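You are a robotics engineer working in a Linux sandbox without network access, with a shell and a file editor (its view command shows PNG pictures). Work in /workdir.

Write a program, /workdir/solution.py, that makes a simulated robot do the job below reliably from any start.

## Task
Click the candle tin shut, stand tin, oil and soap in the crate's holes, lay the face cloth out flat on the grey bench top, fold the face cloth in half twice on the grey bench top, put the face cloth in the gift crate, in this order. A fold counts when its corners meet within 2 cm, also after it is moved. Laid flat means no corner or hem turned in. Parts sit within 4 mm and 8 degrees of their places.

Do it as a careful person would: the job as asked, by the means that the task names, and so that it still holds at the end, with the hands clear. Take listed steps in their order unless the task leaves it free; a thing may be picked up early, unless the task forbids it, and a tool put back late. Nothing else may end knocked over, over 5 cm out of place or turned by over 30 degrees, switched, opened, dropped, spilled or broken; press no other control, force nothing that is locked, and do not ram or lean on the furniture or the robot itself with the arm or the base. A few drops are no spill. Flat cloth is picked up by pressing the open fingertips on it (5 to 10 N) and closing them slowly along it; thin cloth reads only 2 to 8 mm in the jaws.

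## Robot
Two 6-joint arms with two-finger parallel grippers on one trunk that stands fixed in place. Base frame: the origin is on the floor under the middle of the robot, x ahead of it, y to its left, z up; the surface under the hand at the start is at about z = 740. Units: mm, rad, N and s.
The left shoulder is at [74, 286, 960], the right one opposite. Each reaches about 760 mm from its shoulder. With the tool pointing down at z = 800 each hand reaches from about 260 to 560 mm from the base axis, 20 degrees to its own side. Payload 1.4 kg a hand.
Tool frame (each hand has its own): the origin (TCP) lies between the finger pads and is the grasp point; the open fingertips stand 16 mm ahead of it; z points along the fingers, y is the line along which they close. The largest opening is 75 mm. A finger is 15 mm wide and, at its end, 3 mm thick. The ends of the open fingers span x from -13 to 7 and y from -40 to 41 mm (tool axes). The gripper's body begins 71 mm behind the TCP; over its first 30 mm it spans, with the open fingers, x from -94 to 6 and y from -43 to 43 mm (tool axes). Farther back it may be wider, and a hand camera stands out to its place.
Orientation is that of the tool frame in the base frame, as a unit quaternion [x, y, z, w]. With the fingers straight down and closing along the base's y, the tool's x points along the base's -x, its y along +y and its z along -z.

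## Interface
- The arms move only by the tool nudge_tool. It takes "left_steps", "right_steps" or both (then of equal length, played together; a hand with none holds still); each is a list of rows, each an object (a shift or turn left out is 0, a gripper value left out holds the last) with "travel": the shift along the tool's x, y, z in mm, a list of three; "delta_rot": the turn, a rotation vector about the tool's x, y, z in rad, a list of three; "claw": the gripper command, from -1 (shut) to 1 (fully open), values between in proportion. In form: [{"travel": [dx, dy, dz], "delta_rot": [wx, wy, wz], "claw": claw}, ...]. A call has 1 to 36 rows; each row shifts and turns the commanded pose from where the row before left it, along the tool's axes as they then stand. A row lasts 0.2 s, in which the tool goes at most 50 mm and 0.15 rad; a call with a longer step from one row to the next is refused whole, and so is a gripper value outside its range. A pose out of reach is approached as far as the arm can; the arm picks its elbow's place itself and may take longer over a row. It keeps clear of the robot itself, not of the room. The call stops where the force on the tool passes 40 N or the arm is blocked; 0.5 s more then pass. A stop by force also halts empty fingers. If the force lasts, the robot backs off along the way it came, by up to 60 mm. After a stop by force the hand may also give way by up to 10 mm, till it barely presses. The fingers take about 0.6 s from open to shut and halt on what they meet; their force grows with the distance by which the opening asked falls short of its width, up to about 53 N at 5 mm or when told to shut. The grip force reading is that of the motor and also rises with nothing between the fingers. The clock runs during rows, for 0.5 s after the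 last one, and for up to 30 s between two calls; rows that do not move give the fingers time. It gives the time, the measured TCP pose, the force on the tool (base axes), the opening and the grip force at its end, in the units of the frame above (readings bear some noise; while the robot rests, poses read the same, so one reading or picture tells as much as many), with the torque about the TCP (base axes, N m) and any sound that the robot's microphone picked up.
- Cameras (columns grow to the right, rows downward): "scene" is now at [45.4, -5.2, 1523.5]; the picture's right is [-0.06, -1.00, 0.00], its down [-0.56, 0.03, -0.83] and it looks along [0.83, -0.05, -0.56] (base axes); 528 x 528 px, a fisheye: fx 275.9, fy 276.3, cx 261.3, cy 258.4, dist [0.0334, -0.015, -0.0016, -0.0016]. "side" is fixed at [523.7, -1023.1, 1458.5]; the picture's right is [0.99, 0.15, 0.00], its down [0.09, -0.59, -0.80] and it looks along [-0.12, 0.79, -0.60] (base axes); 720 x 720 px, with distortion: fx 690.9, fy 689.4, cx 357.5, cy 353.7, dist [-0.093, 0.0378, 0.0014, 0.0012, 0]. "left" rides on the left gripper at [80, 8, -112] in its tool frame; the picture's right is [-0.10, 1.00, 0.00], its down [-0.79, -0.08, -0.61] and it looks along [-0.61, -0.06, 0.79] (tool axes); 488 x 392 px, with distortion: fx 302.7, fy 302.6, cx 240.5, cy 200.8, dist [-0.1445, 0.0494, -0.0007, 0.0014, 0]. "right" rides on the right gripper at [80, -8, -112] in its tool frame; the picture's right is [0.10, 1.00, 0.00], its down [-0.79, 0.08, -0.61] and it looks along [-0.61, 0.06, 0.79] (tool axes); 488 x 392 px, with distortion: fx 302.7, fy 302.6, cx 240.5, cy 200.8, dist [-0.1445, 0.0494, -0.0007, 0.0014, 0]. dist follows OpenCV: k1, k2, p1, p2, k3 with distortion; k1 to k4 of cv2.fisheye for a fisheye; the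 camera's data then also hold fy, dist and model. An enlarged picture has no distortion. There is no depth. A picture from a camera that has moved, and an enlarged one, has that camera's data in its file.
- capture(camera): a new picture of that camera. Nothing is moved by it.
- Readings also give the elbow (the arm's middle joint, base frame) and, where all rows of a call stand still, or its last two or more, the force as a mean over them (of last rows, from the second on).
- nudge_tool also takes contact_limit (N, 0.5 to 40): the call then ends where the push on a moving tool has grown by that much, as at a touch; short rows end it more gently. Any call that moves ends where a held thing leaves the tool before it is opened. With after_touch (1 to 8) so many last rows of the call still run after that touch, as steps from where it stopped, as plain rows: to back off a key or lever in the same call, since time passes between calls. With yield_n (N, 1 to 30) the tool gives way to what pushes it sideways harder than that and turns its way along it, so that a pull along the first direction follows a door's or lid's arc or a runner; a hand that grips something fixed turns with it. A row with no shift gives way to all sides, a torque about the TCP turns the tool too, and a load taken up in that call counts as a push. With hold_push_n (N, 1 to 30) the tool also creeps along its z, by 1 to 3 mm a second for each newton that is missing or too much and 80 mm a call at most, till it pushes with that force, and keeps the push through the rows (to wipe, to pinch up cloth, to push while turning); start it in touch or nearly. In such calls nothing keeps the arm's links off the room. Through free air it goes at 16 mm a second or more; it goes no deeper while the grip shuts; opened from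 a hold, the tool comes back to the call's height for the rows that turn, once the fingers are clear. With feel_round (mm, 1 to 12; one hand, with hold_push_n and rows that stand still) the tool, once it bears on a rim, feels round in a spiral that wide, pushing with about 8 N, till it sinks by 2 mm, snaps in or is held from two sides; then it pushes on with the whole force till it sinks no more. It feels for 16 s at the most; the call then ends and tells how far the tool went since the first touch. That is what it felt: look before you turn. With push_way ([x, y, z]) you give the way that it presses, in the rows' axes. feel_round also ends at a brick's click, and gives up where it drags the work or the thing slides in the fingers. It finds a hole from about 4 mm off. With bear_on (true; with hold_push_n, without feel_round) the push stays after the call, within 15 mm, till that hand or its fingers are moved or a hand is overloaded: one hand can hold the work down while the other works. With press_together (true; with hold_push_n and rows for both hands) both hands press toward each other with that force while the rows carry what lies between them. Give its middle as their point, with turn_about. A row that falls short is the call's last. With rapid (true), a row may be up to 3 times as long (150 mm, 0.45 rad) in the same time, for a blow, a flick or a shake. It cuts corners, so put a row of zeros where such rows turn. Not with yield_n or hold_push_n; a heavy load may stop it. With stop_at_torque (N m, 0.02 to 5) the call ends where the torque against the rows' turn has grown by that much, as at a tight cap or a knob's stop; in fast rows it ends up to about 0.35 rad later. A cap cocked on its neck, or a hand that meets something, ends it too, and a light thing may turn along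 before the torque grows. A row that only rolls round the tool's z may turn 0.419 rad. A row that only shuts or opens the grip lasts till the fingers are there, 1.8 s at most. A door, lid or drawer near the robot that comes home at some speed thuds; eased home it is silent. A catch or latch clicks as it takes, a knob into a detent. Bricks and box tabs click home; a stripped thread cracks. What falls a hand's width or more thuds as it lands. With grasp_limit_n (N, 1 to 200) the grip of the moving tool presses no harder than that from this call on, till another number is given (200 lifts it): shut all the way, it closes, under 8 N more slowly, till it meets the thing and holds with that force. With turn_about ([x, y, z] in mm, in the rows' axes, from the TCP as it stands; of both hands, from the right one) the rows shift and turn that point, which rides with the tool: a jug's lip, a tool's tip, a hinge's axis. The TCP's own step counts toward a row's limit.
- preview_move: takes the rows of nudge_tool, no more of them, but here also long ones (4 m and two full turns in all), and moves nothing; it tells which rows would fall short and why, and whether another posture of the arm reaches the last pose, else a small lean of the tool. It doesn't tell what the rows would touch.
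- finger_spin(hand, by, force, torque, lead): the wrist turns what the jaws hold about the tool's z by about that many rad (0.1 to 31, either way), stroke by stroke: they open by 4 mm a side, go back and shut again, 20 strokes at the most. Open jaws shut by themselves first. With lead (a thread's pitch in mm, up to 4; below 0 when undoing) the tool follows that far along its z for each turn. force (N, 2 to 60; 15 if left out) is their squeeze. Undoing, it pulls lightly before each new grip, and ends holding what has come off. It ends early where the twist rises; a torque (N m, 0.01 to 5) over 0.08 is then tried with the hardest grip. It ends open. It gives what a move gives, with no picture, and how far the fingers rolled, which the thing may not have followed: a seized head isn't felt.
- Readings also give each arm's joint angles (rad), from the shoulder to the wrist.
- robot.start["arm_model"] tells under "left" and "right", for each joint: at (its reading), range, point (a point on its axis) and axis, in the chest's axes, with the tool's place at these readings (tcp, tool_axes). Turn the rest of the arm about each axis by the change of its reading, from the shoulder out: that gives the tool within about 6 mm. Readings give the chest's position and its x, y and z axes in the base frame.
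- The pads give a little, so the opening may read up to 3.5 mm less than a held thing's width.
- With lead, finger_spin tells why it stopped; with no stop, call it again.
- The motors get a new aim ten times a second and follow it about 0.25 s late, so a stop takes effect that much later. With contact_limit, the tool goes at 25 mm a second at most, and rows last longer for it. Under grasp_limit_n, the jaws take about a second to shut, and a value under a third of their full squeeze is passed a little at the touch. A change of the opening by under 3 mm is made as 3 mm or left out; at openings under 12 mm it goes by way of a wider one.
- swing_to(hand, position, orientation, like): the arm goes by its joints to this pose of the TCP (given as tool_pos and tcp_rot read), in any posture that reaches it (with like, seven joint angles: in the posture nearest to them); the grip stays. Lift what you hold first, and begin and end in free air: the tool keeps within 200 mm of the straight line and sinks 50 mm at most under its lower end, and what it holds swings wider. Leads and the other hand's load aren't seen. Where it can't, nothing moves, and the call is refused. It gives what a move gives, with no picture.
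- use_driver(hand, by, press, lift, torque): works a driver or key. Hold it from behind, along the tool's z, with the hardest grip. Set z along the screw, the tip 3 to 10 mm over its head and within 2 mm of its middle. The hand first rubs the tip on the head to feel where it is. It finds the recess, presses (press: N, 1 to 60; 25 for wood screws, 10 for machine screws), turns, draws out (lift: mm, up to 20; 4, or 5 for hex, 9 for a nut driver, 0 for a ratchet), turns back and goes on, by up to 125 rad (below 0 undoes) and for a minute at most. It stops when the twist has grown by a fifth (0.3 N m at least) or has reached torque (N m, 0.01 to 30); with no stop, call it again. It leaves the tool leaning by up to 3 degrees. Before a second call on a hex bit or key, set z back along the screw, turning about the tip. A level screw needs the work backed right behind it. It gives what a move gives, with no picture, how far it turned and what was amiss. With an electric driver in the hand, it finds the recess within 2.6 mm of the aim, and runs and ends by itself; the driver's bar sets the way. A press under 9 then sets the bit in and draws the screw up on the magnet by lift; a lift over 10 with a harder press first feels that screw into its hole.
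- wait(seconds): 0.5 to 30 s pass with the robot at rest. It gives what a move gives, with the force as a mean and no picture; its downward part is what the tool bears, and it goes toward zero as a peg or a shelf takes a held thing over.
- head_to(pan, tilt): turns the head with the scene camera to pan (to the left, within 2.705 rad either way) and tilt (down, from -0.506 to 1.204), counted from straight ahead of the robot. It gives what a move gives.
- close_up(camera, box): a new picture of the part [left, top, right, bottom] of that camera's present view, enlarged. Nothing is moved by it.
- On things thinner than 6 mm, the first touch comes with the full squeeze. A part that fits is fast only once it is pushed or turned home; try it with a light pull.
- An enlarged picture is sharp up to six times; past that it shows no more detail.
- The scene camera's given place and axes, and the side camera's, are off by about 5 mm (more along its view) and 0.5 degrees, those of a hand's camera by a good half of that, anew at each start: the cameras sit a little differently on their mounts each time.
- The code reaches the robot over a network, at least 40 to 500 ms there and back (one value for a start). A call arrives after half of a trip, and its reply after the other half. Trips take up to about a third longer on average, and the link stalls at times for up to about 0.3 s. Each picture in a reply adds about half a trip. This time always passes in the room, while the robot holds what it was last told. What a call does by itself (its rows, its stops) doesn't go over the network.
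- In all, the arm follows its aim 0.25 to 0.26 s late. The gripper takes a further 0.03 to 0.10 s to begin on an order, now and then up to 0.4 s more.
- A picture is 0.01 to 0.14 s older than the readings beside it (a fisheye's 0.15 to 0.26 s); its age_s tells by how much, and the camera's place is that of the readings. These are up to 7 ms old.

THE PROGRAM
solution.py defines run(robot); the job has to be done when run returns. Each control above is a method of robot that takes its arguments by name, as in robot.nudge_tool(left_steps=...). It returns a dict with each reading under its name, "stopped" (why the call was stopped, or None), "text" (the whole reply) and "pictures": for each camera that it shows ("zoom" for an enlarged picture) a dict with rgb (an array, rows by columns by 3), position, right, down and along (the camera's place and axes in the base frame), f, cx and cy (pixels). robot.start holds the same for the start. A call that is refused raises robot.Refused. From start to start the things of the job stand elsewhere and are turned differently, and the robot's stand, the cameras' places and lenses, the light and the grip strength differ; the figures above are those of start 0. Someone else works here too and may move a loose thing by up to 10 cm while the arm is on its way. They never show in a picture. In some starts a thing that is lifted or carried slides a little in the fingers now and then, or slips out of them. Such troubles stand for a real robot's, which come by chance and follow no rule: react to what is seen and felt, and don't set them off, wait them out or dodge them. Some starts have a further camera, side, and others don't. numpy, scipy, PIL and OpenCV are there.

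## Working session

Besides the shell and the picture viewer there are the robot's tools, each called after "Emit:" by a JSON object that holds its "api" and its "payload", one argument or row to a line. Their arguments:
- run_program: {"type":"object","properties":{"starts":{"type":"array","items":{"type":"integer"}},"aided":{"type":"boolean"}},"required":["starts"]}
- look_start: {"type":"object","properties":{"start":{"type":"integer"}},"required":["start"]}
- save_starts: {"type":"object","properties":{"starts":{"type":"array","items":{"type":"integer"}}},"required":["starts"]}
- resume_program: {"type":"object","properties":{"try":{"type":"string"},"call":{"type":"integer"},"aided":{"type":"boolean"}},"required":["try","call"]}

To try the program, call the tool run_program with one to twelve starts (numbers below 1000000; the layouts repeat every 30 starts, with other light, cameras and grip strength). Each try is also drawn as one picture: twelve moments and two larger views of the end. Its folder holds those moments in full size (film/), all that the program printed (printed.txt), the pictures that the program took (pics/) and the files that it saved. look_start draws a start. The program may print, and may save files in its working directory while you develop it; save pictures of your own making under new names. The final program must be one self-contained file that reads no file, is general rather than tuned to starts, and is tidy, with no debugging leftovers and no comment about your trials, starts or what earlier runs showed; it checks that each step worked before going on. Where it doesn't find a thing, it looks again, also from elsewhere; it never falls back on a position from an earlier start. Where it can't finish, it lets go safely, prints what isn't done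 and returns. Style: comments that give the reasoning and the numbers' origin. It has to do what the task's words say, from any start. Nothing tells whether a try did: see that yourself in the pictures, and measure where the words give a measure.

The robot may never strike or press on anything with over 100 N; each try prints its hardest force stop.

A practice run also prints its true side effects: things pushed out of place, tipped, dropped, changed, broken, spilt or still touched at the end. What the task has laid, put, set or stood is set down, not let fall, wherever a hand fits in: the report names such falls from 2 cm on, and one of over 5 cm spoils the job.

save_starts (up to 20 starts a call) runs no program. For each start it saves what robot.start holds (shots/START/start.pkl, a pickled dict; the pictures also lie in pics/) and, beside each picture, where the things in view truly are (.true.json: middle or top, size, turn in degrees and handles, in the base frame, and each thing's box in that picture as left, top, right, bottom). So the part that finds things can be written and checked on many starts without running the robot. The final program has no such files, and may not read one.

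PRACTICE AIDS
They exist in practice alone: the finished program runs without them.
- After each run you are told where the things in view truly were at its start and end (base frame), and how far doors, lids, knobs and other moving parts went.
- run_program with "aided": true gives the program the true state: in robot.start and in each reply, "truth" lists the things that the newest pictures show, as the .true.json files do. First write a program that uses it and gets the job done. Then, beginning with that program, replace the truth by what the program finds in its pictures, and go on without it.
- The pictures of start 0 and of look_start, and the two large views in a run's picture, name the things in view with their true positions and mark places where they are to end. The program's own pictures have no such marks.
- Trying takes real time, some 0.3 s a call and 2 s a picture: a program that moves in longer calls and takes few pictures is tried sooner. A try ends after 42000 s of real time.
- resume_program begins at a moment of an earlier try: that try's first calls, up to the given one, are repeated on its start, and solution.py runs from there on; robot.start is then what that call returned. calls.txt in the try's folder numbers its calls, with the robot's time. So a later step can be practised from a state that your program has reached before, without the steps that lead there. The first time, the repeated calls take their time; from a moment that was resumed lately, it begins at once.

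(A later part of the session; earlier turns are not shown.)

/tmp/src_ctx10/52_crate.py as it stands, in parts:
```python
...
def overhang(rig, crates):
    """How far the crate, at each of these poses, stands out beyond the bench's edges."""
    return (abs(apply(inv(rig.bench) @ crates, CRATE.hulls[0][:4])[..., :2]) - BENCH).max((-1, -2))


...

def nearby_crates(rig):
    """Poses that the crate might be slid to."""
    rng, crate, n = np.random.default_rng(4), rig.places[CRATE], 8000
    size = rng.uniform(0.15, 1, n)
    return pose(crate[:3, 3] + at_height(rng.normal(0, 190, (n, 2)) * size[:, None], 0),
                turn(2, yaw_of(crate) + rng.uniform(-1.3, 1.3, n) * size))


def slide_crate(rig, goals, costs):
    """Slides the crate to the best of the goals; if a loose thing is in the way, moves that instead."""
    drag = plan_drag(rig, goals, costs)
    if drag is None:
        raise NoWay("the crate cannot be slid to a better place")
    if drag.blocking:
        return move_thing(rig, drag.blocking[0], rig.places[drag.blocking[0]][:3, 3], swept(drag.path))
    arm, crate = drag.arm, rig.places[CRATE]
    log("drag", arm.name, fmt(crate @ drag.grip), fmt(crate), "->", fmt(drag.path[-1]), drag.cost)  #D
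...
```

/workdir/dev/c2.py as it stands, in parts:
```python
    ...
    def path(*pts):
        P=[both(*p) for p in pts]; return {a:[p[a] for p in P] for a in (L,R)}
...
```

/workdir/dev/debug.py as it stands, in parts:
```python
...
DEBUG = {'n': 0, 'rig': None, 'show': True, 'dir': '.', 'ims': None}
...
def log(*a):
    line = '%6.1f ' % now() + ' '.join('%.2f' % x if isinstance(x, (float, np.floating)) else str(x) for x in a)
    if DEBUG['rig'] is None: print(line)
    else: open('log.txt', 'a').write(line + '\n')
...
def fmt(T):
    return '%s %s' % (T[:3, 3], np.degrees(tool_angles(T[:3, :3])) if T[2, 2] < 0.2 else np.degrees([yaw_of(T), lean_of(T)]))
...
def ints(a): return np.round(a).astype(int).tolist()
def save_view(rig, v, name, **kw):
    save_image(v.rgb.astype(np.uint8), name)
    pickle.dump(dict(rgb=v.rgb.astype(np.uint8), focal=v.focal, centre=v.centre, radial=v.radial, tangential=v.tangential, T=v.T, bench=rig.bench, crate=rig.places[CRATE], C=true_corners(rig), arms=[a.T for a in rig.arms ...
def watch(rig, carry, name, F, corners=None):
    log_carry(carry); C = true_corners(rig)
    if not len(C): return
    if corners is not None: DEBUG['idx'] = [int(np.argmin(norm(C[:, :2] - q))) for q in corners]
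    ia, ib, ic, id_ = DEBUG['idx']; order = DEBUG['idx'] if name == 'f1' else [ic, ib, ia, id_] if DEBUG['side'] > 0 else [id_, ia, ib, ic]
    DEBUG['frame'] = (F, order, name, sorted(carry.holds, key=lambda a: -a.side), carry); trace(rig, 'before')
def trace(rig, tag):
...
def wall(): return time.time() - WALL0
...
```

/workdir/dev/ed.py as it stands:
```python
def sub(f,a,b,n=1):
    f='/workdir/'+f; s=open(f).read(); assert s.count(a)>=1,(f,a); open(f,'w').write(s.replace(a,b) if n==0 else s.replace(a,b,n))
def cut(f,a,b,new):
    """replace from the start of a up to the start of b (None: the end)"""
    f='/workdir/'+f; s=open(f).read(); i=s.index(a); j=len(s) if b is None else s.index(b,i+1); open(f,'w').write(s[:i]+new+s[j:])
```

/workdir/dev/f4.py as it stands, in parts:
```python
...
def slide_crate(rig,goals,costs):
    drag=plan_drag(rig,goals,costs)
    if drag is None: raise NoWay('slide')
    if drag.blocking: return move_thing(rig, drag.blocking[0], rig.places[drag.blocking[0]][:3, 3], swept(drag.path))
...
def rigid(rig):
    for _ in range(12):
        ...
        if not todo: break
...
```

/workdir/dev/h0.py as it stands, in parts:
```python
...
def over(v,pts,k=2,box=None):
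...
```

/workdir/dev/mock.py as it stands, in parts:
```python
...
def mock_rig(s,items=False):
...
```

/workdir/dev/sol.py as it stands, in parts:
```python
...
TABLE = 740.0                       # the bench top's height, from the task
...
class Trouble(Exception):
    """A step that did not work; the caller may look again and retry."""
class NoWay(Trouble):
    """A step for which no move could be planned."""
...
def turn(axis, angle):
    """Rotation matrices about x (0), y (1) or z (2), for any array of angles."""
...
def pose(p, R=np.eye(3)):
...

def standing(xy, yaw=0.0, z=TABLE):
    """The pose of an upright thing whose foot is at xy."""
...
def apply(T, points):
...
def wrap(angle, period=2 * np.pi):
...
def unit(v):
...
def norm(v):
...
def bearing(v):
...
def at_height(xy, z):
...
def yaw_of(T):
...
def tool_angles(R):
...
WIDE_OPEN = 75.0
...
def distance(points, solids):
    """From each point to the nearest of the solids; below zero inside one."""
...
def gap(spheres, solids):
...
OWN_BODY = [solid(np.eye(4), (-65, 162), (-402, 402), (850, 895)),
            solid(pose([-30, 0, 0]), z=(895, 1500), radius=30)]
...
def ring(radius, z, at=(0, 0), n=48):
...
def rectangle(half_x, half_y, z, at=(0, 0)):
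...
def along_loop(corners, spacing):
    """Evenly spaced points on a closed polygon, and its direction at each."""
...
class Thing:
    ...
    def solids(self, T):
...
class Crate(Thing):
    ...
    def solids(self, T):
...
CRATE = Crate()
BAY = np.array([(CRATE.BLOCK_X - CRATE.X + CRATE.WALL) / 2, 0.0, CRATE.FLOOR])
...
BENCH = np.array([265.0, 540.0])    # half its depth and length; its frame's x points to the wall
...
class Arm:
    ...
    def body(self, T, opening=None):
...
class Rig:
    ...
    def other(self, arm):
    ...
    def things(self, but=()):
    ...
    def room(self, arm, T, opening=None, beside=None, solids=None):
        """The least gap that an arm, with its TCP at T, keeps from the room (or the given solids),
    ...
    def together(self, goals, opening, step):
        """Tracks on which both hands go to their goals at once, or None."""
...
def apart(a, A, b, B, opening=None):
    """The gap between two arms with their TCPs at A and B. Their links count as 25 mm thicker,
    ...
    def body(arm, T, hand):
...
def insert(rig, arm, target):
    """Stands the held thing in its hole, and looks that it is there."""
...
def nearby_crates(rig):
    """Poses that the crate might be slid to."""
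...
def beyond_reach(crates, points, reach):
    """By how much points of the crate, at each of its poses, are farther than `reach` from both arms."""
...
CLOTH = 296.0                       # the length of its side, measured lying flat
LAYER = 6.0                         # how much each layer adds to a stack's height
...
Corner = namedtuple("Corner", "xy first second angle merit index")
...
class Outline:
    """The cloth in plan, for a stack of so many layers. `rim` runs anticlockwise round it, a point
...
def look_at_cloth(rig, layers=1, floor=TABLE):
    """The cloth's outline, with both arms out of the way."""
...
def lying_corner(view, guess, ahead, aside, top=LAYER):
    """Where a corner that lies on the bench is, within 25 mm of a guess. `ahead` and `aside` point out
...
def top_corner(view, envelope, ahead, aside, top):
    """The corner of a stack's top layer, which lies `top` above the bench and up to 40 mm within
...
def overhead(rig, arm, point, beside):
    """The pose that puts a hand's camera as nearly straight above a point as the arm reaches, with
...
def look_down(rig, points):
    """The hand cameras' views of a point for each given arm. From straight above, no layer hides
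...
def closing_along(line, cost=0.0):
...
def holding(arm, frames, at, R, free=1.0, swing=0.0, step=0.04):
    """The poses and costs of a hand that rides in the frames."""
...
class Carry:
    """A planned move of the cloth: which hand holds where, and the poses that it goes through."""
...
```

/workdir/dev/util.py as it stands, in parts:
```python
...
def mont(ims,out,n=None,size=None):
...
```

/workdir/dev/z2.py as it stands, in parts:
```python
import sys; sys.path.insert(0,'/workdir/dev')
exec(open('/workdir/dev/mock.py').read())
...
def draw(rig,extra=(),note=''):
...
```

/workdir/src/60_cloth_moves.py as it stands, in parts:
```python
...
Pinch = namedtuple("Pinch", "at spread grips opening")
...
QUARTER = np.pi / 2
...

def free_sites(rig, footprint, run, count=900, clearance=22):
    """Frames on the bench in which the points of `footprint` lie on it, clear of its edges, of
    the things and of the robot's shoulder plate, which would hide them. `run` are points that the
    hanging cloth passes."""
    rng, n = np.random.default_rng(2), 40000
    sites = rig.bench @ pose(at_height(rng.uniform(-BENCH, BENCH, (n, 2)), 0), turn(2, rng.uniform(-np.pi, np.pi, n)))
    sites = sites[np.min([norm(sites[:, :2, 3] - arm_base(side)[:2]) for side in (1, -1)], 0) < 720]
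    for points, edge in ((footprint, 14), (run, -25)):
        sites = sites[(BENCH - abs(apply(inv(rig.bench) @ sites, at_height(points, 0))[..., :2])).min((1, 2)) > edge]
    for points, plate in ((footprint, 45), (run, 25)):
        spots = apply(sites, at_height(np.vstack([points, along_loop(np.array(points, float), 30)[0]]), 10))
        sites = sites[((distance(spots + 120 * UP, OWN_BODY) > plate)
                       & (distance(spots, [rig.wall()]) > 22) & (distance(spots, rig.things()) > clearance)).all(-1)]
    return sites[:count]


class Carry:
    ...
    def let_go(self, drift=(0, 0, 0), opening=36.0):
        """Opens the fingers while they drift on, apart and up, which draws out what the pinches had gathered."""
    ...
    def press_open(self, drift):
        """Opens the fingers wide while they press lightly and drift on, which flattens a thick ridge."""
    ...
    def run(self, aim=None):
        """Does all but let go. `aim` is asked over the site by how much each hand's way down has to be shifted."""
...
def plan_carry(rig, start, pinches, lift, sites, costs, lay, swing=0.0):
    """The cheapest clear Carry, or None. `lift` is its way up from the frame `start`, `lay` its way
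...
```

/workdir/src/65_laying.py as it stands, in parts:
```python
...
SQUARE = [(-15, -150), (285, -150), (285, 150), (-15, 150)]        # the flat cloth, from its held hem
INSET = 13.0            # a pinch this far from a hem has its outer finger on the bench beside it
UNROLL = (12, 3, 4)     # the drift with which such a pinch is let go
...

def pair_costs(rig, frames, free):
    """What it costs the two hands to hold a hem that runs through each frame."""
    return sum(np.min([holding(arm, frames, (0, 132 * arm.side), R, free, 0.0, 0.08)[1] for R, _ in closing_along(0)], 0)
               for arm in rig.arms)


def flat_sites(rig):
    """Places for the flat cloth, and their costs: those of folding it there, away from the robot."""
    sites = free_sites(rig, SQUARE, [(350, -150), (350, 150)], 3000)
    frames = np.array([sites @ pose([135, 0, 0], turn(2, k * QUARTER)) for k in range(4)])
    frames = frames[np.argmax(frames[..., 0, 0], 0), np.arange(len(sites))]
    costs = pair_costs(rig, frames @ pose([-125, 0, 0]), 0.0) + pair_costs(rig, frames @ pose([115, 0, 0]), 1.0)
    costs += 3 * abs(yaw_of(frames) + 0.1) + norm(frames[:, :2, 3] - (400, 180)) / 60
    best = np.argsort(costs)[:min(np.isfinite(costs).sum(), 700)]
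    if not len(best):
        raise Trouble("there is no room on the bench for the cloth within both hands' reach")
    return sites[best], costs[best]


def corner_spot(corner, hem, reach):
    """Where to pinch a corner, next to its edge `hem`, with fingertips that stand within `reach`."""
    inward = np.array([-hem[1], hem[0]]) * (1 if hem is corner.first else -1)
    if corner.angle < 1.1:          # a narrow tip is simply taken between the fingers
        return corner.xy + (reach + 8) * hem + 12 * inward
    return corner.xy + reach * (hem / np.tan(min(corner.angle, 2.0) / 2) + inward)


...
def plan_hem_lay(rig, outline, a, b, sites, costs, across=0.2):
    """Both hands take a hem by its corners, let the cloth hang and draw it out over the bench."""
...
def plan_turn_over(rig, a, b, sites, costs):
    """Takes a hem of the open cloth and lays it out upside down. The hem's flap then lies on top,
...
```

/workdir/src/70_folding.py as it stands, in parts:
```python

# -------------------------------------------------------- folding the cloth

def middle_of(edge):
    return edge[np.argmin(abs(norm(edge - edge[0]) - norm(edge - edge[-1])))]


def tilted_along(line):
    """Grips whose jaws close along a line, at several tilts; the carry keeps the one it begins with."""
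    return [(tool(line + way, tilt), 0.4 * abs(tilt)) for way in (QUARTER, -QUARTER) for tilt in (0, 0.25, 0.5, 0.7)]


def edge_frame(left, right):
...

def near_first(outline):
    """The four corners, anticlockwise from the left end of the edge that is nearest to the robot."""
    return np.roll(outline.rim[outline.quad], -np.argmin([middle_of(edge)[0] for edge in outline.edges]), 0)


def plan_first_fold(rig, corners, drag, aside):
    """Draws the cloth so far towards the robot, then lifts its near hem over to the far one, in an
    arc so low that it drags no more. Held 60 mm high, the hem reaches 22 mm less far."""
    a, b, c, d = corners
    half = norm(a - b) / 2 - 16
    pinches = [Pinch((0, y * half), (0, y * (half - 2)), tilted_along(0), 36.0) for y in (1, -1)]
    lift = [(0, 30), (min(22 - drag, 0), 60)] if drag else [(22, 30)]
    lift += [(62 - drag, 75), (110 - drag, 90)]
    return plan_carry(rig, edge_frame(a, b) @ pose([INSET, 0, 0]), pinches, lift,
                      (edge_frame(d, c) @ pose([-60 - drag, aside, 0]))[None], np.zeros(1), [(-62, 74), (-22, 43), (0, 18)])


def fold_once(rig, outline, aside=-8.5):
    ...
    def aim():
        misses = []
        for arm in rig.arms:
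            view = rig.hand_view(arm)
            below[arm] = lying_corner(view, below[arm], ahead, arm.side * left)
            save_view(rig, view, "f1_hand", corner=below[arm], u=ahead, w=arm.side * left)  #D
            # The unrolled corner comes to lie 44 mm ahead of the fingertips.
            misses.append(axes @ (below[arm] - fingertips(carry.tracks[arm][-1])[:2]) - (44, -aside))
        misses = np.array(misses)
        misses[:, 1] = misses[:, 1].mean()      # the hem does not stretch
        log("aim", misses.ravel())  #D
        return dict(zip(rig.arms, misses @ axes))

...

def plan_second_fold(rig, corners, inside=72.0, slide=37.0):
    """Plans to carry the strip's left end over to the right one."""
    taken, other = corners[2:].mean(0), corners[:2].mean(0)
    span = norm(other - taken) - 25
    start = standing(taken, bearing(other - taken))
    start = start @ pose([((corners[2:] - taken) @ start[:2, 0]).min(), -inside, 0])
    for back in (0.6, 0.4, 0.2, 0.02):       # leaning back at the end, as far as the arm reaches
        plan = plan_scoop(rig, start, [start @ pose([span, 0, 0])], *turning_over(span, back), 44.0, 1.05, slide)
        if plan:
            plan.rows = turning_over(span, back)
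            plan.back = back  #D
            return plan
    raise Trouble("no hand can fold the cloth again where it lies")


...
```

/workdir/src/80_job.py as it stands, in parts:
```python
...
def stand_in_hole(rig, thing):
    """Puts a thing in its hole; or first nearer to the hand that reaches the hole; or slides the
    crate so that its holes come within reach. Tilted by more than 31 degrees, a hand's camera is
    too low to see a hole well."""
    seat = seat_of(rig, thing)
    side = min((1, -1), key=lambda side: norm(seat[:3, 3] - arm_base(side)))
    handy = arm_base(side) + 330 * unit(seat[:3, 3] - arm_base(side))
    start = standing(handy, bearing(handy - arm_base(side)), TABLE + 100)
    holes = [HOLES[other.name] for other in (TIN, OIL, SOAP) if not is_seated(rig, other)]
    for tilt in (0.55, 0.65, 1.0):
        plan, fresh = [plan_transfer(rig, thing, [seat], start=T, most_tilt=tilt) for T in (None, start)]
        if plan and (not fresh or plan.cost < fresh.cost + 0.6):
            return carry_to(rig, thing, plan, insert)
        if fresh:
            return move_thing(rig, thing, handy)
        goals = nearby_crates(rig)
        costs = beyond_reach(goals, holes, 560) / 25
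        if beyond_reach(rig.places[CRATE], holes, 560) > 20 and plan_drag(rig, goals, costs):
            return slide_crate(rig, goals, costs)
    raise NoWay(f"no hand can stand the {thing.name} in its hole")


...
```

```bash
cd /workdir && cat > /tmp/e.py <<'EOF'
import sys; sys.path.insert(0,'/workdir/dev')
from ed import sub,cut
f='src/70_folding.py'
sub(f,'''folding the cloth

def middle_of''','''folding the cloth
MEET = 20.0                         # how near the corners have to be, from the task

# The cloth folded twice: its corners from the bottom layer up, how far each may be off, the two
# directions that point out of it there (away from the second fold and from the first), and what it lies on.
Stack = namedtuple("Stack", "corners doubt axes floor")


def middle_of''')
sub(f,'''# The unrolled corner comes to lie 44 mm ahead''','''# The unrolled corner comes to lie 38 mm ahead''')
sub(f,'- (44, -aside))','- (38, -aside))')
cut(f,'def plan_second_fold',None,'''def plan_second_fold(rig, corners, inside=68.0):
    """Plans to carry the strip's left end over to the right one, and gives the Stack to be expected."""
    taken = corners[2:].mean(0)
    yaw = bearing(corners[:2].mean(0) - taken)
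    axes = turn(2, yaw)[:2, :2].T
    inset = 18 + ((corners[2:] - taken) @ axes[0]).min()
    # The strip is dragged a little, and its unrolled end comes to lie 30 mm farther from the fingertips than it was.
    still = corners[:2] + (-12, 3) @ axes
    start, site = standing(taken, yaw) @ pose([inset, -inside, 0]), standing(still.mean(0), yaw) @ pose([-30 - inset, -inside, 0])
    span = norm((site - start)[:2, 3])
    carry = plan_carry(rig, start, [Pinch((0, 0), (0, 0), tilted_along(0), 48.0)],
                       [(0.1 * span, 30), (0.28 * span, 0.29 * span), (0.5 * span, 0.4 * span)], site[None], np.zeros(1),
                       [(-0.28 * span, 0.29 * span + 15), (-0.1 * span, 55), (0, 30)])
    if carry is None:
        raise NoWay("no hand can fold the cloth again where it lies")
    # The inner layer has the shorter way round the fold, and comes out 20 mm longer.
    inner = (axes @ (corners[2] - corners[3]) * (-1, 1) + (20, 0)) @ axes
    return carry, Stack(np.vstack([still, still.mean(0) + inner / 2, still.mean(0) - inner / 2]), (4, 4, 4, 2), axes, TABLE)


def fold_again(rig, corners):
    carry, stack = plan_second_fold(rig, corners)
    watch(rig, carry, "f2", standing(corners[0], yaw_of(carry.start)))  #D
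    carry.run().let_go((12, 0, 4), 44.0)
    return stack


def sight_stack(rig, stack):
    """Where the folded cloth's top corner is, and the corner of all its layers together."""
    outline, out = look_at_cloth(rig, 4, stack.floor), stack.axes.sum(0)
    extent = np.ptp(outline.rim @ stack.axes.T, axis=0)
    log("extent", extent, outline.area / CLOTH ** 2)  #D
    trace(rig, "after")  #D
    if abs(extent - CLOTH / 2).max() > 45:
        raise Trouble("the cloth does not lie folded in four")
    guess, height = outline.rim[np.argmax(outline.rim @ out)], stack.floor - TABLE + 3.5 * LAYER
    point = at_height(guess - 8 * out, stack.floor + 15)
    # The right hand has measured the lower corners, so it sees best how the upper ones lie to them.
    arm = min(rig.arms, key=lambda arm: overhead(rig, arm, point, rig.other(arm).rest)[1] + 15 * arm.side)
    view, = look_down(rig, {arm: point})
    rim = Outline(view, 4, stack.floor).rim
    envelope = lying_corner(view, rim[np.argmax(rim @ out - 0.5 * np.maximum(norm(rim - guess) - 30, 0))], *stack.axes, height)
    top = top_corner(view, envelope, *stack.axes, height)
    save_view(rig, view, "q_down", envelope=envelope, top=top, u=stack.axes[0], w=stack.axes[1], stack=tuple(stack), idx=DEBUG.get("idx"), arm=arm.name, extent=extent, guess=guess)  #D
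    return top, envelope


def judge(stack, envelope):
    """Of the ways in which the corners may lie, those that fill the envelope: gives the Stack that
    they make on average, and the share of them in which all four corners meet."""
    doubt = np.array(stack.doubt)[:, None]
    ways = stack.corners @ stack.axes.T + doubt * np.random.default_rng(6).normal(size=(40000, 4, 2))
    misfit = norm(ways.max(1) - stack.axes @ envelope + 2) / 2.5
    weights = np.exp(-misfit ** 2 / 2) + 1e-9
    meet = norm(ways[:, :, None] - ways[:, None]).max((1, 2)) < MEET
    corners = np.average(ways, 0, weights) @ stack.axes
    return stack._replace(corners=corners), weights @ meet / (weights.sum() + 2)


def check_fold(rig, stack, moved):
    """Looks at the folded cloth, of which the `moved` layers lie where its top one is seen."""
    top, envelope = sight_stack(rig, stack)
    stack, chance = judge(stack._replace(corners=stack.corners + np.outer(moved, top - stack.corners[3])), envelope)
    log("CHANCE", chance, ints((stack.corners - top) @ stack.axes.T), "env", ints(stack.axes @ (envelope - top)))  #D
    return stack, chance


def bay_sites(rig):
    return rig.places[CRATE] @ pose(BAY, turn(2, np.arange(4) * QUARTER))


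def plan_stow(rig, stack, sites, back=12.0):
    """One wide pinch takes all four layers, in a ridge along the second fold. They are laid down
    with their open end trailing, so that they are drawn straight and none is tucked under."""
    start = standing(stack.corners.mean(0) - (95, 66) @ stack.axes, bearing(stack.axes[0]), stack.floor + 12)
    sites = sites @ pose([-26, 8, 0])
    lay = [(75, 180), (75, 100), (68, 75), (42, 50), (12, 32), (-12, 20)]
    lay = [(95, 180), (95, 100), (85, 75), (55, 50), (25, 32), (0, 20)] if back == 0 else lay  #D
    return plan_carry(rig, start, [Pinch((0, 0), (0, 0), tilted_along(0), WIDE_OPEN)], [(0, 40), (10, 175)],
                      sites, 0.05 * abs(wrap(yaw_of(sites) - yaw_of(start))), lay)


def stow(rig, stack, sites, back=12.0):
    """Puts the folded cloth on one of the sites, and gives the Stack to be expected there."""
    carry = plan_stow(rig, stack, sites, back)
    if carry is None:
        raise NoWay("no hand can carry the folded cloth to the crate")
    watch(rig, carry, "st", carry.start)  #D
    carry.run().press_open(back)
    moved = carry.site @ inv(carry.start)
    return Stack(apply(moved, at_height(stack.corners, 0))[:, :2], (5, 5, 5, 2), stack.axes @ moved[:2, :2].T, carry.site[2, 3])
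''')
f='src/65_laying.py'
cut(f,'def flat_sites','def corner_spot','''def flat_sites(rig, but=()):
    """Places for the flat cloth, and their costs: those of folding it there, away from the robot."""
    sites = free_sites(rig, SQUARE, [(350, -150), (350, 150)], 3000, but=but)
    frames = np.array([sites @ pose([135, 0, 0], turn(2, k * QUARTER)) for k in range(4)])
    frames = frames[np.argmax(frames[..., 0, 0], 0), np.arange(len(sites))]
    costs = pair_costs(rig, frames @ pose([-125, 0, 0]), 0.0) + pair_costs(rig, frames @ pose([115, 0, 0]), 1.0)
    costs += 3 * abs(yaw_of(frames) + 0.1) + norm(frames[:, :2, 3] - (400, 80)) / 100
    costs += np.maximum(70 - distance(apply(sites, HEMS), rig.things(but)).min(-1), 0) / 30
    best = np.argsort(costs)[:min(np.isfinite(costs).sum(), 700)]
    if not len(best):
        raise NoWay("there is no room on the bench for the cloth within both hands' reach")
    return sites[best], costs[best]


''')
sub(f,'INSET = 13.0 ','HEMS = at_height(along_loop(np.array(SQUARE, float), 30)[0], 10)\nINSET = 13.0 ')
f='src/60_cloth_moves.py'
sub(f,'count=900, clearance=22):','count=900, clearance=22, but=()):')
sub(f,'distance(spots, rig.things()) > clearance','distance(spots, rig.things(but)) > clearance')
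open('/workdir/src/80_job.py','a').write('''

def room_costs(rig, crates):
    """For each pose of the crate, what it costs to fold the cloth beside it and to reach its bay."""
    sites, costs = flat_sites(rig, but=rig.places)
    some = np.arange(np.sqrt(len(sites)), dtype=int) ** 2
    gaps = [(abs(apply(inv(crates), apply(site, HEMS))[..., :2]) - (CRATE.X, CRATE.Y)).max(-1).min(-1) for site in sites[some]]
    folding = np.where(np.less(gaps, 30), np.inf, costs[some, None] + np.maximum(np.subtract(70, gaps), 0) / 30).min(0)
    return folding + beyond_reach(crates, [BAY], 570) / 25


def make_room(rig, rng):
    """Slides the crate if it stands where the cloth has to be folded, or its bay is out of reach."""
    for attempt in range(4):
        look_round(rig, [])
        goals = np.concatenate([rig.places[CRATE][None], nearby_crates(rig)])
        costs = room_costs(rig, goals)
        log("room", costs[0], costs.min())  #D
        if costs[0] < costs.min() + 2.5:
            return
        try:
            try:
                slide_crate(rig, goals, np.where(costs < min(costs[0] - 1.5, costs.min() + 2), costs, np.inf))
            except NoWay:
                clear_cloth(rig, rng)
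        except Trouble as trouble:
            log("trouble", trouble)  #D
            continue
''')
EOF
python3 /tmp/e.py && python3 dev/build.py --lib && cat > dev/f5.py <<'EOF'
exec(open('/workdir/dev/f4.py').read())
from util import mont
exec(open('/workdir/dev/z2.py').read().split("from util import mont")[1].split("if 'z2'")[0])
look_round=lambda *a:0; log=lambda *a:0; ims=[]
def heap(rig,l):
    c=l['cloth']; C=np.array(c['own_corners'])[:,:2]; P=np.vstack([C,ring(85,0,c['centre'][:2])[:,:2]])
    o=Outline.__new__(Outline); o.rim=along_loop(cv2.convexHull(P.astype(np.float32))[:,0].astype(float)[::1],2.)[0]; o.centre=o.rim.mean(0); return o.solids()
def clear_cloth(rig,rng): out.append('CLEAR'); rig.cloth=[]
for s in eval(sys.argv[1]):
    rig,l=mock_rig(s,True); t=time.time(); out=[]; ex=[(apply(l[CRATE],CRATE.lines[0]),(200,200,120))]
    try:
        if len(rig.places)<5: rig,l=mock_rig(s,False)
        else: rigid(rig); out=[o for o in out if 'SLIDE' in o]
        rig.cloth=heap(rig,l); c=room_costs(rig,rig.places[CRATE][None])[0]; out.append('room %.1f'%c)
        make_room(rig,None); sites,costs=flat_sites(rig); m=apply(sites[0],(135,0,0))[:2]; yaw=wrap(yaw_of(sites[0]),QUARTER); ex.append((apply(sites[0],HEMS),(0,0,255)))
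        out.append('flat %s %.0f %.1f'%(ints(m),np.degrees(yaw),costs[0])); F=standing(m,yaw); cs=apply(F,at_height([(-148,148),(-148,-148),(148,-148),(148,148)],0))[:,:2]
        a,b,c,d=cs; ahead=F[:2,0]; room = min((apply(inv(rig.bench), at_height([a + d, b + c], 0) / 2)[:, 0].min() + BENCH[0] - 30) / (ahead @ rig.bench[:2, 0]), (c + d)[0] / 2 - 75 - 450)
        carry,drag=next(((cy,dr) for dr in list(np.arange(min(room,130),25,-25))+[0] for cy in [plan_first_fold(rig,cs,dr,-8.5)] if cy),(None,0))
        tl=lambda cy:' '.join('%s%.0f/%.0f'%(a.name[0],*np.degrees(tool_angles(h.R))[:2]) for a,h in cy.holds.items())+' %.2f'%cy.cost
        out.append('f1 drag %.0f %s'%(drag,tl(carry))); cs=np.array([c,c,d-9*F[:2,1],d])-(drag+11)*ahead
        carry,stack=plan_second_fold(rig,cs); out.append('f2 '+tl(carry)); cloth=rig.cloth; rig.cloth=[]
        carry=plan_stow(rig,stack,bay_sites(rig)); out.append('st '+(tl(carry) if carry else 'NONE')); rig.cloth=cloth
        if carry: ex.append((apply(carry.site,rectangle(75,75,0,(26,-8))),(0,160,0))); ex.append((apply(carry.start,rectangle(75,75,0,(20,-8))),(0,160,0)))
    except Trouble as e: out.append('TROUBLE %s'%e)
    print(s,' | '.join(out),'%.0f s'%(time.time()-t),flush=True); ims.append(draw(rig,ex,str(s)))
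mont(ims,'/workdir/dev/m1.png',5,310)
EOF
timeout 570 python3 dev/f5.py "range(30)"
```

```text
/workdir/dev/sol.py 2736 lines
0 SLIDE r [-131, -16] -1 | room 1.4 | flat [483, 51] -3 1.4 | f1 drag 106 l90/0 r90/0 0.00 | f2 l90/14 0.10 | st r90/0 0.10 5 s
1 SLIDE r [-48, 29] -34 | room 1.6 | flat [489, 61] -7 1.4 | f1 drag 111 l90/0 r90/0 0.00 | f2 l90/14 0.10 | st r90/14 0.16 6 s
2 room inf | SLIDE r [22, -114] -68 | flat [402, 83] -7 0.1 | f1 drag 0 l90/0 r90/0 0.00 | f2 l90/14 0.10 | st r90/29 0.21 7 s
3 room 0.3 | flat [400, 91] -4 0.3 | f1 drag 0 l90/0 r90/0 0.00 | f2 l90/14 0.10 | st r90/14 0.14 4 s
4 room 0.5 | flat [434, 71] 0 0.7 | f1 drag 57 l90/0 r90/0 0.00 | f2 l90/14 0.10 | st r90/14 0.11 4 s
5 room 0.3 | flat [382, 68] -7 0.3 | f1 drag 0 l90/0 r90/0 0.00 | f2 l90/14 0.10 | st r90/14 0.15 3 s
6 room 0.3 | flat [382, 68] -7 0.3 | f1 drag 0 l90/0 r90/0 0.00 | f2 l90/14 0.10 | st r90/0 0.09 4 s
7 room 0.1 | flat [391, 86] -6 0.1 | f1 drag 0 l90/0 r90/0 0.00 | f2 l90/14 0.10 | st r90/14 0.11 5 s
8 room inf | SLIDE r [-33, -159] -12 | flat [385, 162] -8 1.1 | f1 drag 0 l90/0 r90/14 0.10 | f2 l90/0 0.00 | st r90/29 0.34 5 s
9 SLIDE r [-158, 28] 36 | room 1.2 | flat [487, 41] -6 1.2 | f1 drag 109 l90/0 r90/0 0.00 | f2 l90/14 0.10 | st r90/0 0.08 5 s
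10 room 0.2 | flat [396, 77] -8 0.2 | f1 drag 0 l90/0 r90/0 0.00 | f2 l90/14 0.10 | st r90/14 0.15 4 s
11 SLIDE r [-81, 5] -2 | room 0.5 | flat [437, 91] -6 0.5 | f1 drag 59 l90/0 r90/0 0.00 | f2 l90/0 0.00 | st r90/14 0.12 5 s
12 room inf | SLIDE r [-57, -72] -25 | flat [485, 153] -1 2.0 | f1 drag 108 l90/0 r90/14 0.10 | f2 l90/0 0.00 | st r90/29 0.20 7 s
13 room 4.1 | SLIDE r [-64, -53] -28 | flat [489, 111] -7 1.5 | f1 drag 111 l90/0 r90/0 0.00 | f2 l90/0 0.00 | st r90/14 0.22 7 s
14 SLIDE r [-43, -7] 0 | room 0.2 | flat [387, 91] -6 0.2 | f1 drag 0 l90/0 r90/0 0.00 | f2 l90/14 0.10 | st r90/14 0.13 4 s
15 room 0.2 | flat [396, 77] -8 0.2 | f1 drag 0 l90/0 r90/0 0.00 | f2 l90/14 0.10 | st r90/14 0.15 4 s
16 room 0.1 | flat [395, 77] -4 0.1 | f1 drag 0 l90/0 r90/0 0.00 | f2 l90/14 0.10 | st r90/14 0.12 4 s
17 room 1.4 | flat [441, 86] -6 0.6 | f1 drag 63 l90/0 r90/0 0.00 | f2 l90/0 0.00 | st r90/29 0.39 4 s
18 room inf | SLIDE r [-60, -178] 29 | flat [397, 162] -8 1.1 | f1 drag 0 l90/0 r90/14 0.10 | f2 l90/0 0.00 | st r90/29 0.40 4 s
19 room inf | CLEAR | SLIDE l [-318, 246] -0 | flat [511, 234] -15 3.5 | f1 drag 123 l90/0 r90/29 0.20 | f2 l90/0 0.00 | st l90/0 0.04 7 s
20 room 0.5 | flat [437, 91] -6 0.5 | f1 drag 59 l90/0 r90/0 0.00 | f2 l90/0 0.00 | st r90/29 0.24 4 s
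21 room 2.2 | flat [483, 51] -3 1.4 | f1 drag 106 l90/0 r90/0 0.00 | f2 l90/14 0.10 | st r90/29 0.25 4 s
22 SLIDE r [-57, 20] 2 | room 0.2 | flat [396, 77] -8 0.2 | f1 drag 0 l90/0 r90/0 0.00 | f2 l90/14 0.10 | st r90/14 0.13 4 s
23 room 0.6 | flat [441, 86] -6 0.6 | f1 drag 63 l90/0 r90/0 0.00 | f2 l90/0 0.00 | st r90/14 0.27 4 s
24 SLIDE l [-244, 167] -4 | room inf | SLIDE l [-294, 293] -53 | flat [417, 127] -8 0.8 | f1 drag 39 l90/0 r90/0 0.00 | f2 l90/0 0.00 | st NONE 7 s
25 SLIDE r [-102, 7] -25 | room 1.4 | flat [483, 51] -3 1.4 | f1 drag 106 l90/0 r90/0 0.00 | f2 l90/14 0.10 | st r90/0 0.06 5 s
26 room 3.9 | SLIDE r [-74, -31] 3 | flat [483, 51] -3 1.4 | f1 drag 106 l90/0 r90/0 0.00 | f2 l90/14 0.10 | st r90/29 0.23 7 s
27 SLIDE l [-260, 276] 7 | room inf | SLIDE l [-148, 171] -2 | flat [504, 48] 3 2.0 | f1 drag 127 l90/0 r90/0 0.00 | f2 l90/14 0.10 | st l90/0 0.07 6 s
28 room 0.4 | flat [390, 92] -8 0.3 | f1 drag 0 l90/0 r90/0 0.00 | f2 l90/14 0.10 | st r90/14 0.12 3 s
29 SLIDE r [-81, 5] -2 | room 0.2 | flat [396, 77] -8 0.2 | f1 drag 0 l90/0 r90/0 0.00 | f2 l90/14 0.10 | st r90/14 0.11 4 s
```

View /workdir/dev/m1.png

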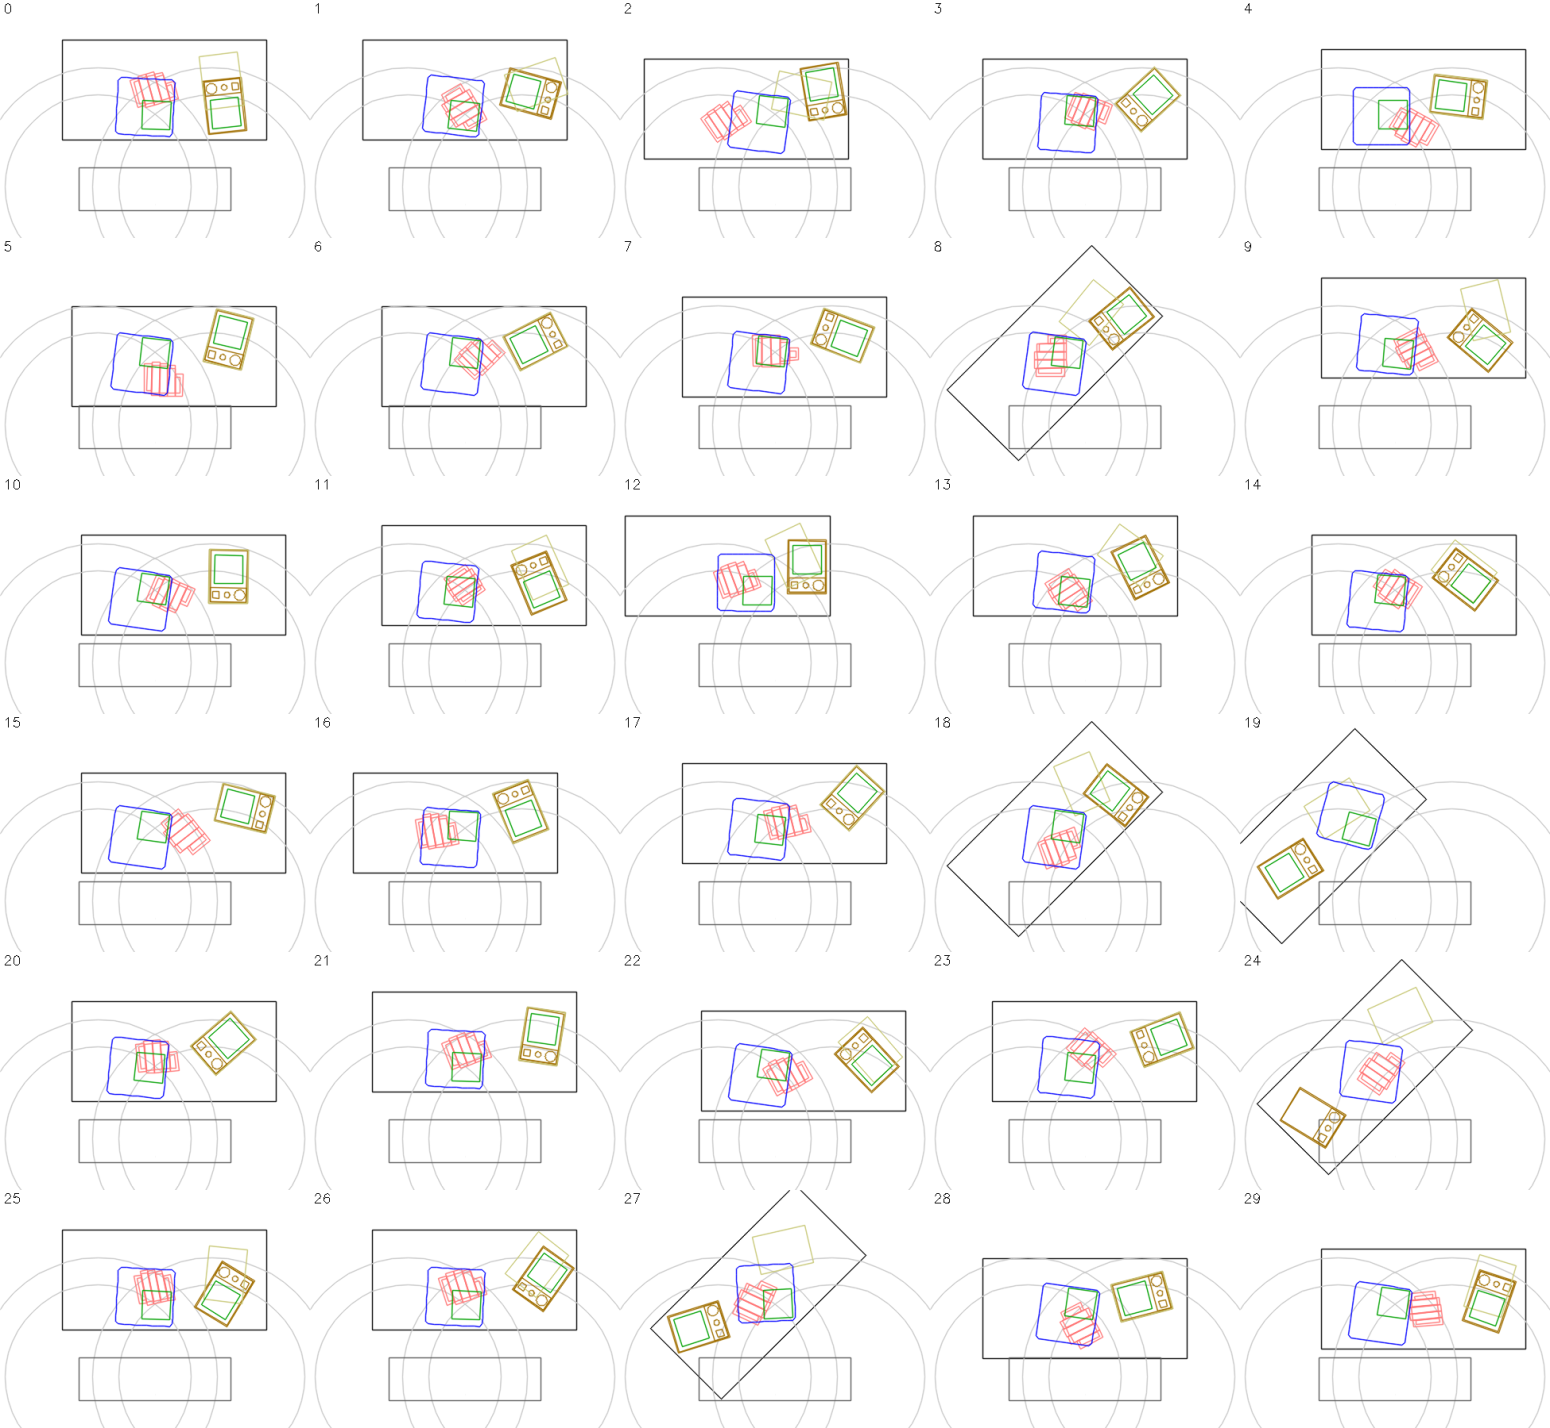

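```bash
cd /workdir && cat > /tmp/e.py <<'EOF'
import sys; sys.path.insert(0,'/workdir/dev')
from ed import sub,cut
f='src/65_laying.py'
cut(f,'def pair_costs','def corner_spot','''def folding_costs(rig, middles):
    """What it costs the two hands to fold a cloth along the x of frames at its middle."""
    return abs(yaw_of(middles) + 0.1) * 1.2 + sum(
        np.min([holding(arm, middles, (x, 132 * arm.side), R, free, 0.0, 0.08)[1] for R, _ in closing_along(0)], 0)
        for arm in rig.arms for x, free in ((-125, 0.0), (115, 1.0)))


def flat_sites(rig, but=()):
    """Places for the flat cloth, and their costs: those of folding it there, away from the robot."""
    sites = free_sites(rig, SQUARE, [(350, -150), (350, 150)], 3000, but=but)
    middles = apply(sites, [(135, 0, 0)])[:, 0]
    yaws = wrap(yaw_of(sites) + 0.3, QUARTER) - 0.3
    costs = folding_costs(rig, standing(middles, yaws)) + norm(middles[:, :2] - (400, 80)) / 100
    costs += np.maximum(70 - distance(apply(sites, HEMS), rig.things(but)).min(-1), 0) / 30
    best = np.argsort(costs)[:min(np.isfinite(costs).sum(), 700)]
    if not len(best):
        raise NoWay("there is no room on the bench for the cloth within both hands' reach")
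    return sites[best], costs[best]


''')
f='src/70_folding.py'
cut(f,'def middle_of','def tilted_along','')
cut(f,'def near_first','def plan_first_fold','''def near_first(rig, outline):
    """The four corners, anticlockwise from the left end of the hem that is the easiest to fold over."""
    orders = [np.roll(outline.rim[outline.quad], -k, 0) for k in range(4)]
    yaws = np.array([yaw_of(edge_frame(a, b)) for a, b, _, _ in orders])
    return orders[np.argmin(np.minimum(folding_costs(rig, standing(outline.centre, yaws)), 9) + 0.1 * abs(yaws))]


''')
sub(f,'near_first(outline)','near_first(rig, outline)')
f='src/52_crate.py'
cut(f,'def nearby_crates','def slide_crate','''def nearby_crates(rig):
    """Poses that the crate might be slid to, clear of the robot's shoulder plate above the bench."""
    rng, crate, n = np.random.default_rng(4), rig.places[CRATE], 8000
    size = rng.uniform(0.15, 1, n)
    crates = pose(crate[:3, 3] + at_height(rng.normal(0, 190, (n, 2)) * size[:, None], 0),
                  turn(2, yaw_of(crate) + rng.uniform(-1.3, 1.3, n) * size))
    rim = at_height(along_loop(CRATE.lines[0], 50)[0], 120)
    return crates[(distance(apply(crates, rim), OWN_BODY).min(-1) > 45) & (overhang(rig, crates) < 30)]


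''')
sub('src/80_job.py','costs = beyond_reach(goals, holes, 560) / 25','costs = beyond_reach(goals, holes, 560) / 25 + np.minimum(room_costs(rig, goals), 5) / 2')
sub('dev/f5.py',"yaw=wrap(yaw_of(sites[0]),QUARTER)","yaw=wrap(yaw_of(sites[0])+.3,QUARTER)-.3")
sub('dev/f5.py',"        else: rigid(rig); out=[o for o in out if 'SLIDE' in o]","        else: rigid(rig); out=[o for o in out if 'SLIDE' in o]+['max tilt %d'%max(int(re.search(r' [lr](\\d+)/',o)[1]) for o in out if 'SLIDE' not in o)]")
sub('dev/f5.py',"from util import mont\n","from util import mont\nimport re\n")
sub('dev/f5.py',"        carry,stack=plan_second_fold(rig,cs);","""        P=apply(F,at_height([(-148,148),(-148,-148),(148,-148),(148,148)],0))[:,:2]; K=[Corner(P[k],unit(P[k-3]-P[k]),unit(P[k-1]-P[k]),QUARTER,2,0) for k in range(4)]; o=type('o',(),dict(area=CLOTH**2))
        out.append('hem '+' '.join('%.1f'%c.cost if c else '-' for k in range(4) for c in [plan_hem_lay(rig,o,K[k],K[k-3],sites,costs)])+' turn '+' '.join('%.1f'%c.cost if c else '-' for k in range(4) for c in [plan_turn_over(rig,K[k],K[k-3],sites,costs)]))
        carry,stack=plan_second_fold(rig,cs);""")
EOF
python3 /tmp/e.py && grep -n "middle_of" src/*; python3 dev/build.py --lib && timeout 570 python3 dev/f5.py "[0,1,2,8,9,11,12,13,14,18,19,22,24,25,26,27,29,3,4,5]"
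```

```text
/workdir/dev/sol.py 2736 lines
0 SLIDE r [-131, -16] -1 | max tilt 24 | room 1.3 | flat [483, 51] -3 1.3 | f1 drag 106 l90/0 r90/0 0.00 | hem 2.1 - 4.1 - turn 2.4 - - - | f2 l90/14 0.10 | st r90/0 0.10 8 s
1 SLIDE r [-48, 2] -34 | max tilt 24 | room 1.2 | flat [488, 36] -5 1.2 | f1 drag 110 l90/0 r90/0 0.00 | hem 2.1 - 4.0 - turn 2.1 - - - | f2 l90/14 0.10 | st r90/14 0.16 9 s
2 max tilt 24 | room inf | SLIDE r [22, -114] -68 | flat [402, 83] -7 0.1 | f1 drag 0 l90/0 r90/0 0.00 | hem 0.9 - 0.8 - turn 0.7 - 0.5 - | f2 l90/14 0.10 | st r90/29 0.21 10 s
8 max tilt 31 | room inf | SLIDE r [-46, -147] -15 | flat [386, 188] -7 1.4 | f1 drag 0 l-90/0 r90/14 0.10 | hem - - - - turn - - - - | f2 l90/0 0.00 | st r90/40 0.37 9 s
9 SLIDE r [-158, 28] 36 | max tilt 31 | room 1.2 | flat [487, 41] -6 1.2 | f1 drag 109 l90/0 r90/0 0.00 | hem 1.9 - 4.0 - turn 2.3 - - - | f2 l90/14 0.10 | st r90/0 0.08 10 s
11 SLIDE r [-81, 5] -2 | max tilt 31 | room 0.5 | flat [430, 81] 1 0.4 | f1 drag 53 l90/0 r90/0 0.00 | hem 1.1 - 1.7 - turn 1.2 - 1.4 - | f2 l90/14 0.10 | st r90/14 0.12 11 s
12 max tilt 17 | room 7.1 | SLIDE r [-85, -58] -16 | flat [492, 166] 8 2.0 | f1 drag 114 l90/0 r90/14 0.10 | hem 3.0 - - - turn 3.8 - - - | f2 l90/0 0.00 | st r90/29 0.20 7 s
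13 max tilt 24 | room 3.6 | flat [490, 159] -1 1.9 | f1 drag 113 l90/0 r90/14 0.10 | hem 3.0 - 5.2 - turn 3.3 - - - | f2 l90/0 0.00 | st r90/29 0.39 5 s
14 SLIDE r [-43, -7] 0 | max tilt 24 | room 0.2 | flat [406, 79] -11 0.2 | f1 drag 26 l90/0 r90/0 0.00 | hem 1.1 - 0.5 - turn 0.6 - 0.5 - | f2 l90/14 0.10 | st r90/0 0.11 10 s
18 max tilt 53 | room inf | SLIDE r [-88, -159] 24 | flat [365, 184] -1 1.4 | f1 drag 0 l90/0 r90/14 0.10 | hem - - 3.4 - turn 3.9 - - - | f2 l90/0 0.00 | st r90/29 0.34 8 s
19 max tilt 53 | room inf | CLEAR | SLIDE l [-283, 229] 2 | flat [473, 203] -43 3.0 | f1 drag 0 l90/29 r90/14 0.30 | hem 4.2 4.3 5.2 - turn 4.7 - - - | f2 l90/14 0.18 | st l90/0 0.01 7 s
22 SLIDE r [-57, 20] 2 | max tilt 24 | room 0.1 | flat [396, 77] -8 0.1 | f1 drag 0 l90/0 r90/0 0.00 | hem 1.0 - 0.7 - turn 0.7 - 0.7 - | f2 l90/14 0.10 | st r90/14 0.13 11 s
24 SLIDE l [-244, 167] -4 | max tilt 31 | room inf | SLIDE l [-187, 353] 34 | flat [441, 79] -24 0.9 | f1 drag 51 l90/0 r90/0 0.00 | hem 1.8 2.1 2.2 - turn 1.6 2.4 - - | f2 l90/0 0.00 | st l90/14 0.17 8 s
25 SLIDE r [-102, 7] -25 | max tilt 24 | room 1.3 | flat [483, 51] -3 1.3 | f1 drag 106 l90/0 r90/0 0.00 | hem 2.1 - 4.1 - turn 2.4 - - - | f2 l90/14 0.10 | st r90/0 0.06 9 s
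26 max tilt 24 | room 3.8 | SLIDE r [-74, -31] 3 | flat [483, 51] -3 1.3 | f1 drag 106 l90/0 r90/0 0.00 | hem 2.1 - 4.1 - turn 2.4 - - - | f2 l90/14 0.10 | st r90/29 0.23 8 s
27 SLIDE l [-260, 276] 7 | max tilt 31 | room inf | SLIDE l [-136, 160] -5 | flat [499, 47] 9 1.8 | f1 drag 121 l-90/0 r-90/0 0.00 | hem 2.5 - 4.5 - turn 2.8 - - - | f2 l90/14 0.10 | st l90/14 0.10 9 s
29 SLIDE r [-81, 5] -2 | max tilt 24 | room 0.1 | flat [396, 77] -8 0.1 | f1 drag 0 l90/0 r90/0 0.00 | hem 1.0 - 0.7 - turn 0.7 - 0.7 - | f2 l90/14 0.10 | st r90/14 0.11 10 s
3 max tilt 0 | room 0.2 | flat [400, 91] -4 0.2 | f1 drag 0 l90/0 r90/0 0.00 | hem 1.1 - 0.8 - turn 0.6 - 0.7 - | f2 l90/14 0.10 | st r90/14 0.14 8 s
4 max tilt 24 | room 0.5 | flat [434, 71] 0 0.5 | f1 drag 57 l90/0 r90/0 0.00 | hem 1.2 - 2.0 - turn 1.4 - 1.4 - | f2 l90/14 0.10 | st r90/14 0.11 9 s
5 max tilt 0 | room 0.2 | flat [397, 67] -2 0.2 | f1 drag 0 l90/0 r90/0 0.00 | hem 1.0 - 0.7 - turn 0.6 - 0.7 - | f2 l90/14 0.10 | st r90/14 0.16 9 s
```

```bash
cd /workdir && cat > /tmp/a.py <<'EOF'
import sys; sys.argv=['x','[8]']
src=open('/workdir/dev/f5.py').read().replace("mont(ims","#")
exec(src)
print(len(sites)); print(np.c_[apply(sites,[(135,0,0)])[:,0,:2],np.degrees(yaw_of(sites)),costs][:25])
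_c=Carry.clear
def clear(s):
    r=_c(s); 
    if not r:
        solids = [x for x in rig.things() if x[-1] > TABLE + CRATE.FLOOR + 1] + [rig.wall()]
        ways = {arm: np.concatenate([s.down[arm], s.tracks[arm][::2], s.tracks[arm][-1:]]) for arm in s.holds}
        print(fmt(s.site),[(a.name,int(gap(a.body(w,38.),solids).min()),int(gap(a.body(w,38.)[...,4:,:],OWN_BODY).min()),int(apart(a,w,rig.other(a),ways[rig.other(a)],38.).min()),int(np.argmin(rig.room(a,w,38.,ways[rig.other(a)],solids))),len(w)) for a,w in ways.items()])
    return r
Carry.clear=clear
for k in (0,2): print(k,plan_hem_lay(rig,o,K[k],K[k-3],sites,costs))
EOF
python3 /tmp/a.py | cut -c1-170 | head -70
```

```text
Traceback (most recent call last):
  File "/tmp/a.py", line 3, in <module>
    exec(src)
    ~~~~^^^^^
  File "<string>", line 2, in <module>
ModuleNotFoundError: No module named 'util'
```

```bash
cd /workdir && PYTHONPATH=dev python3 /tmp/a.py | cut -c1-170 | head -70
```

```text
Traceback (most recent call last):
  File "/tmp/a.py", line 3, in <module>
    exec(src)
    ~~~~^^^^^
  File "<string>", line 1, in <module>
  File "<string>", line 1, in <module>
  File "<string>", line 2, in <module>
  File "<string>", line 1, in <module>
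  File "<string>", line 5, in <module>
ModuleNotFoundError: No module named 'cv2'
```

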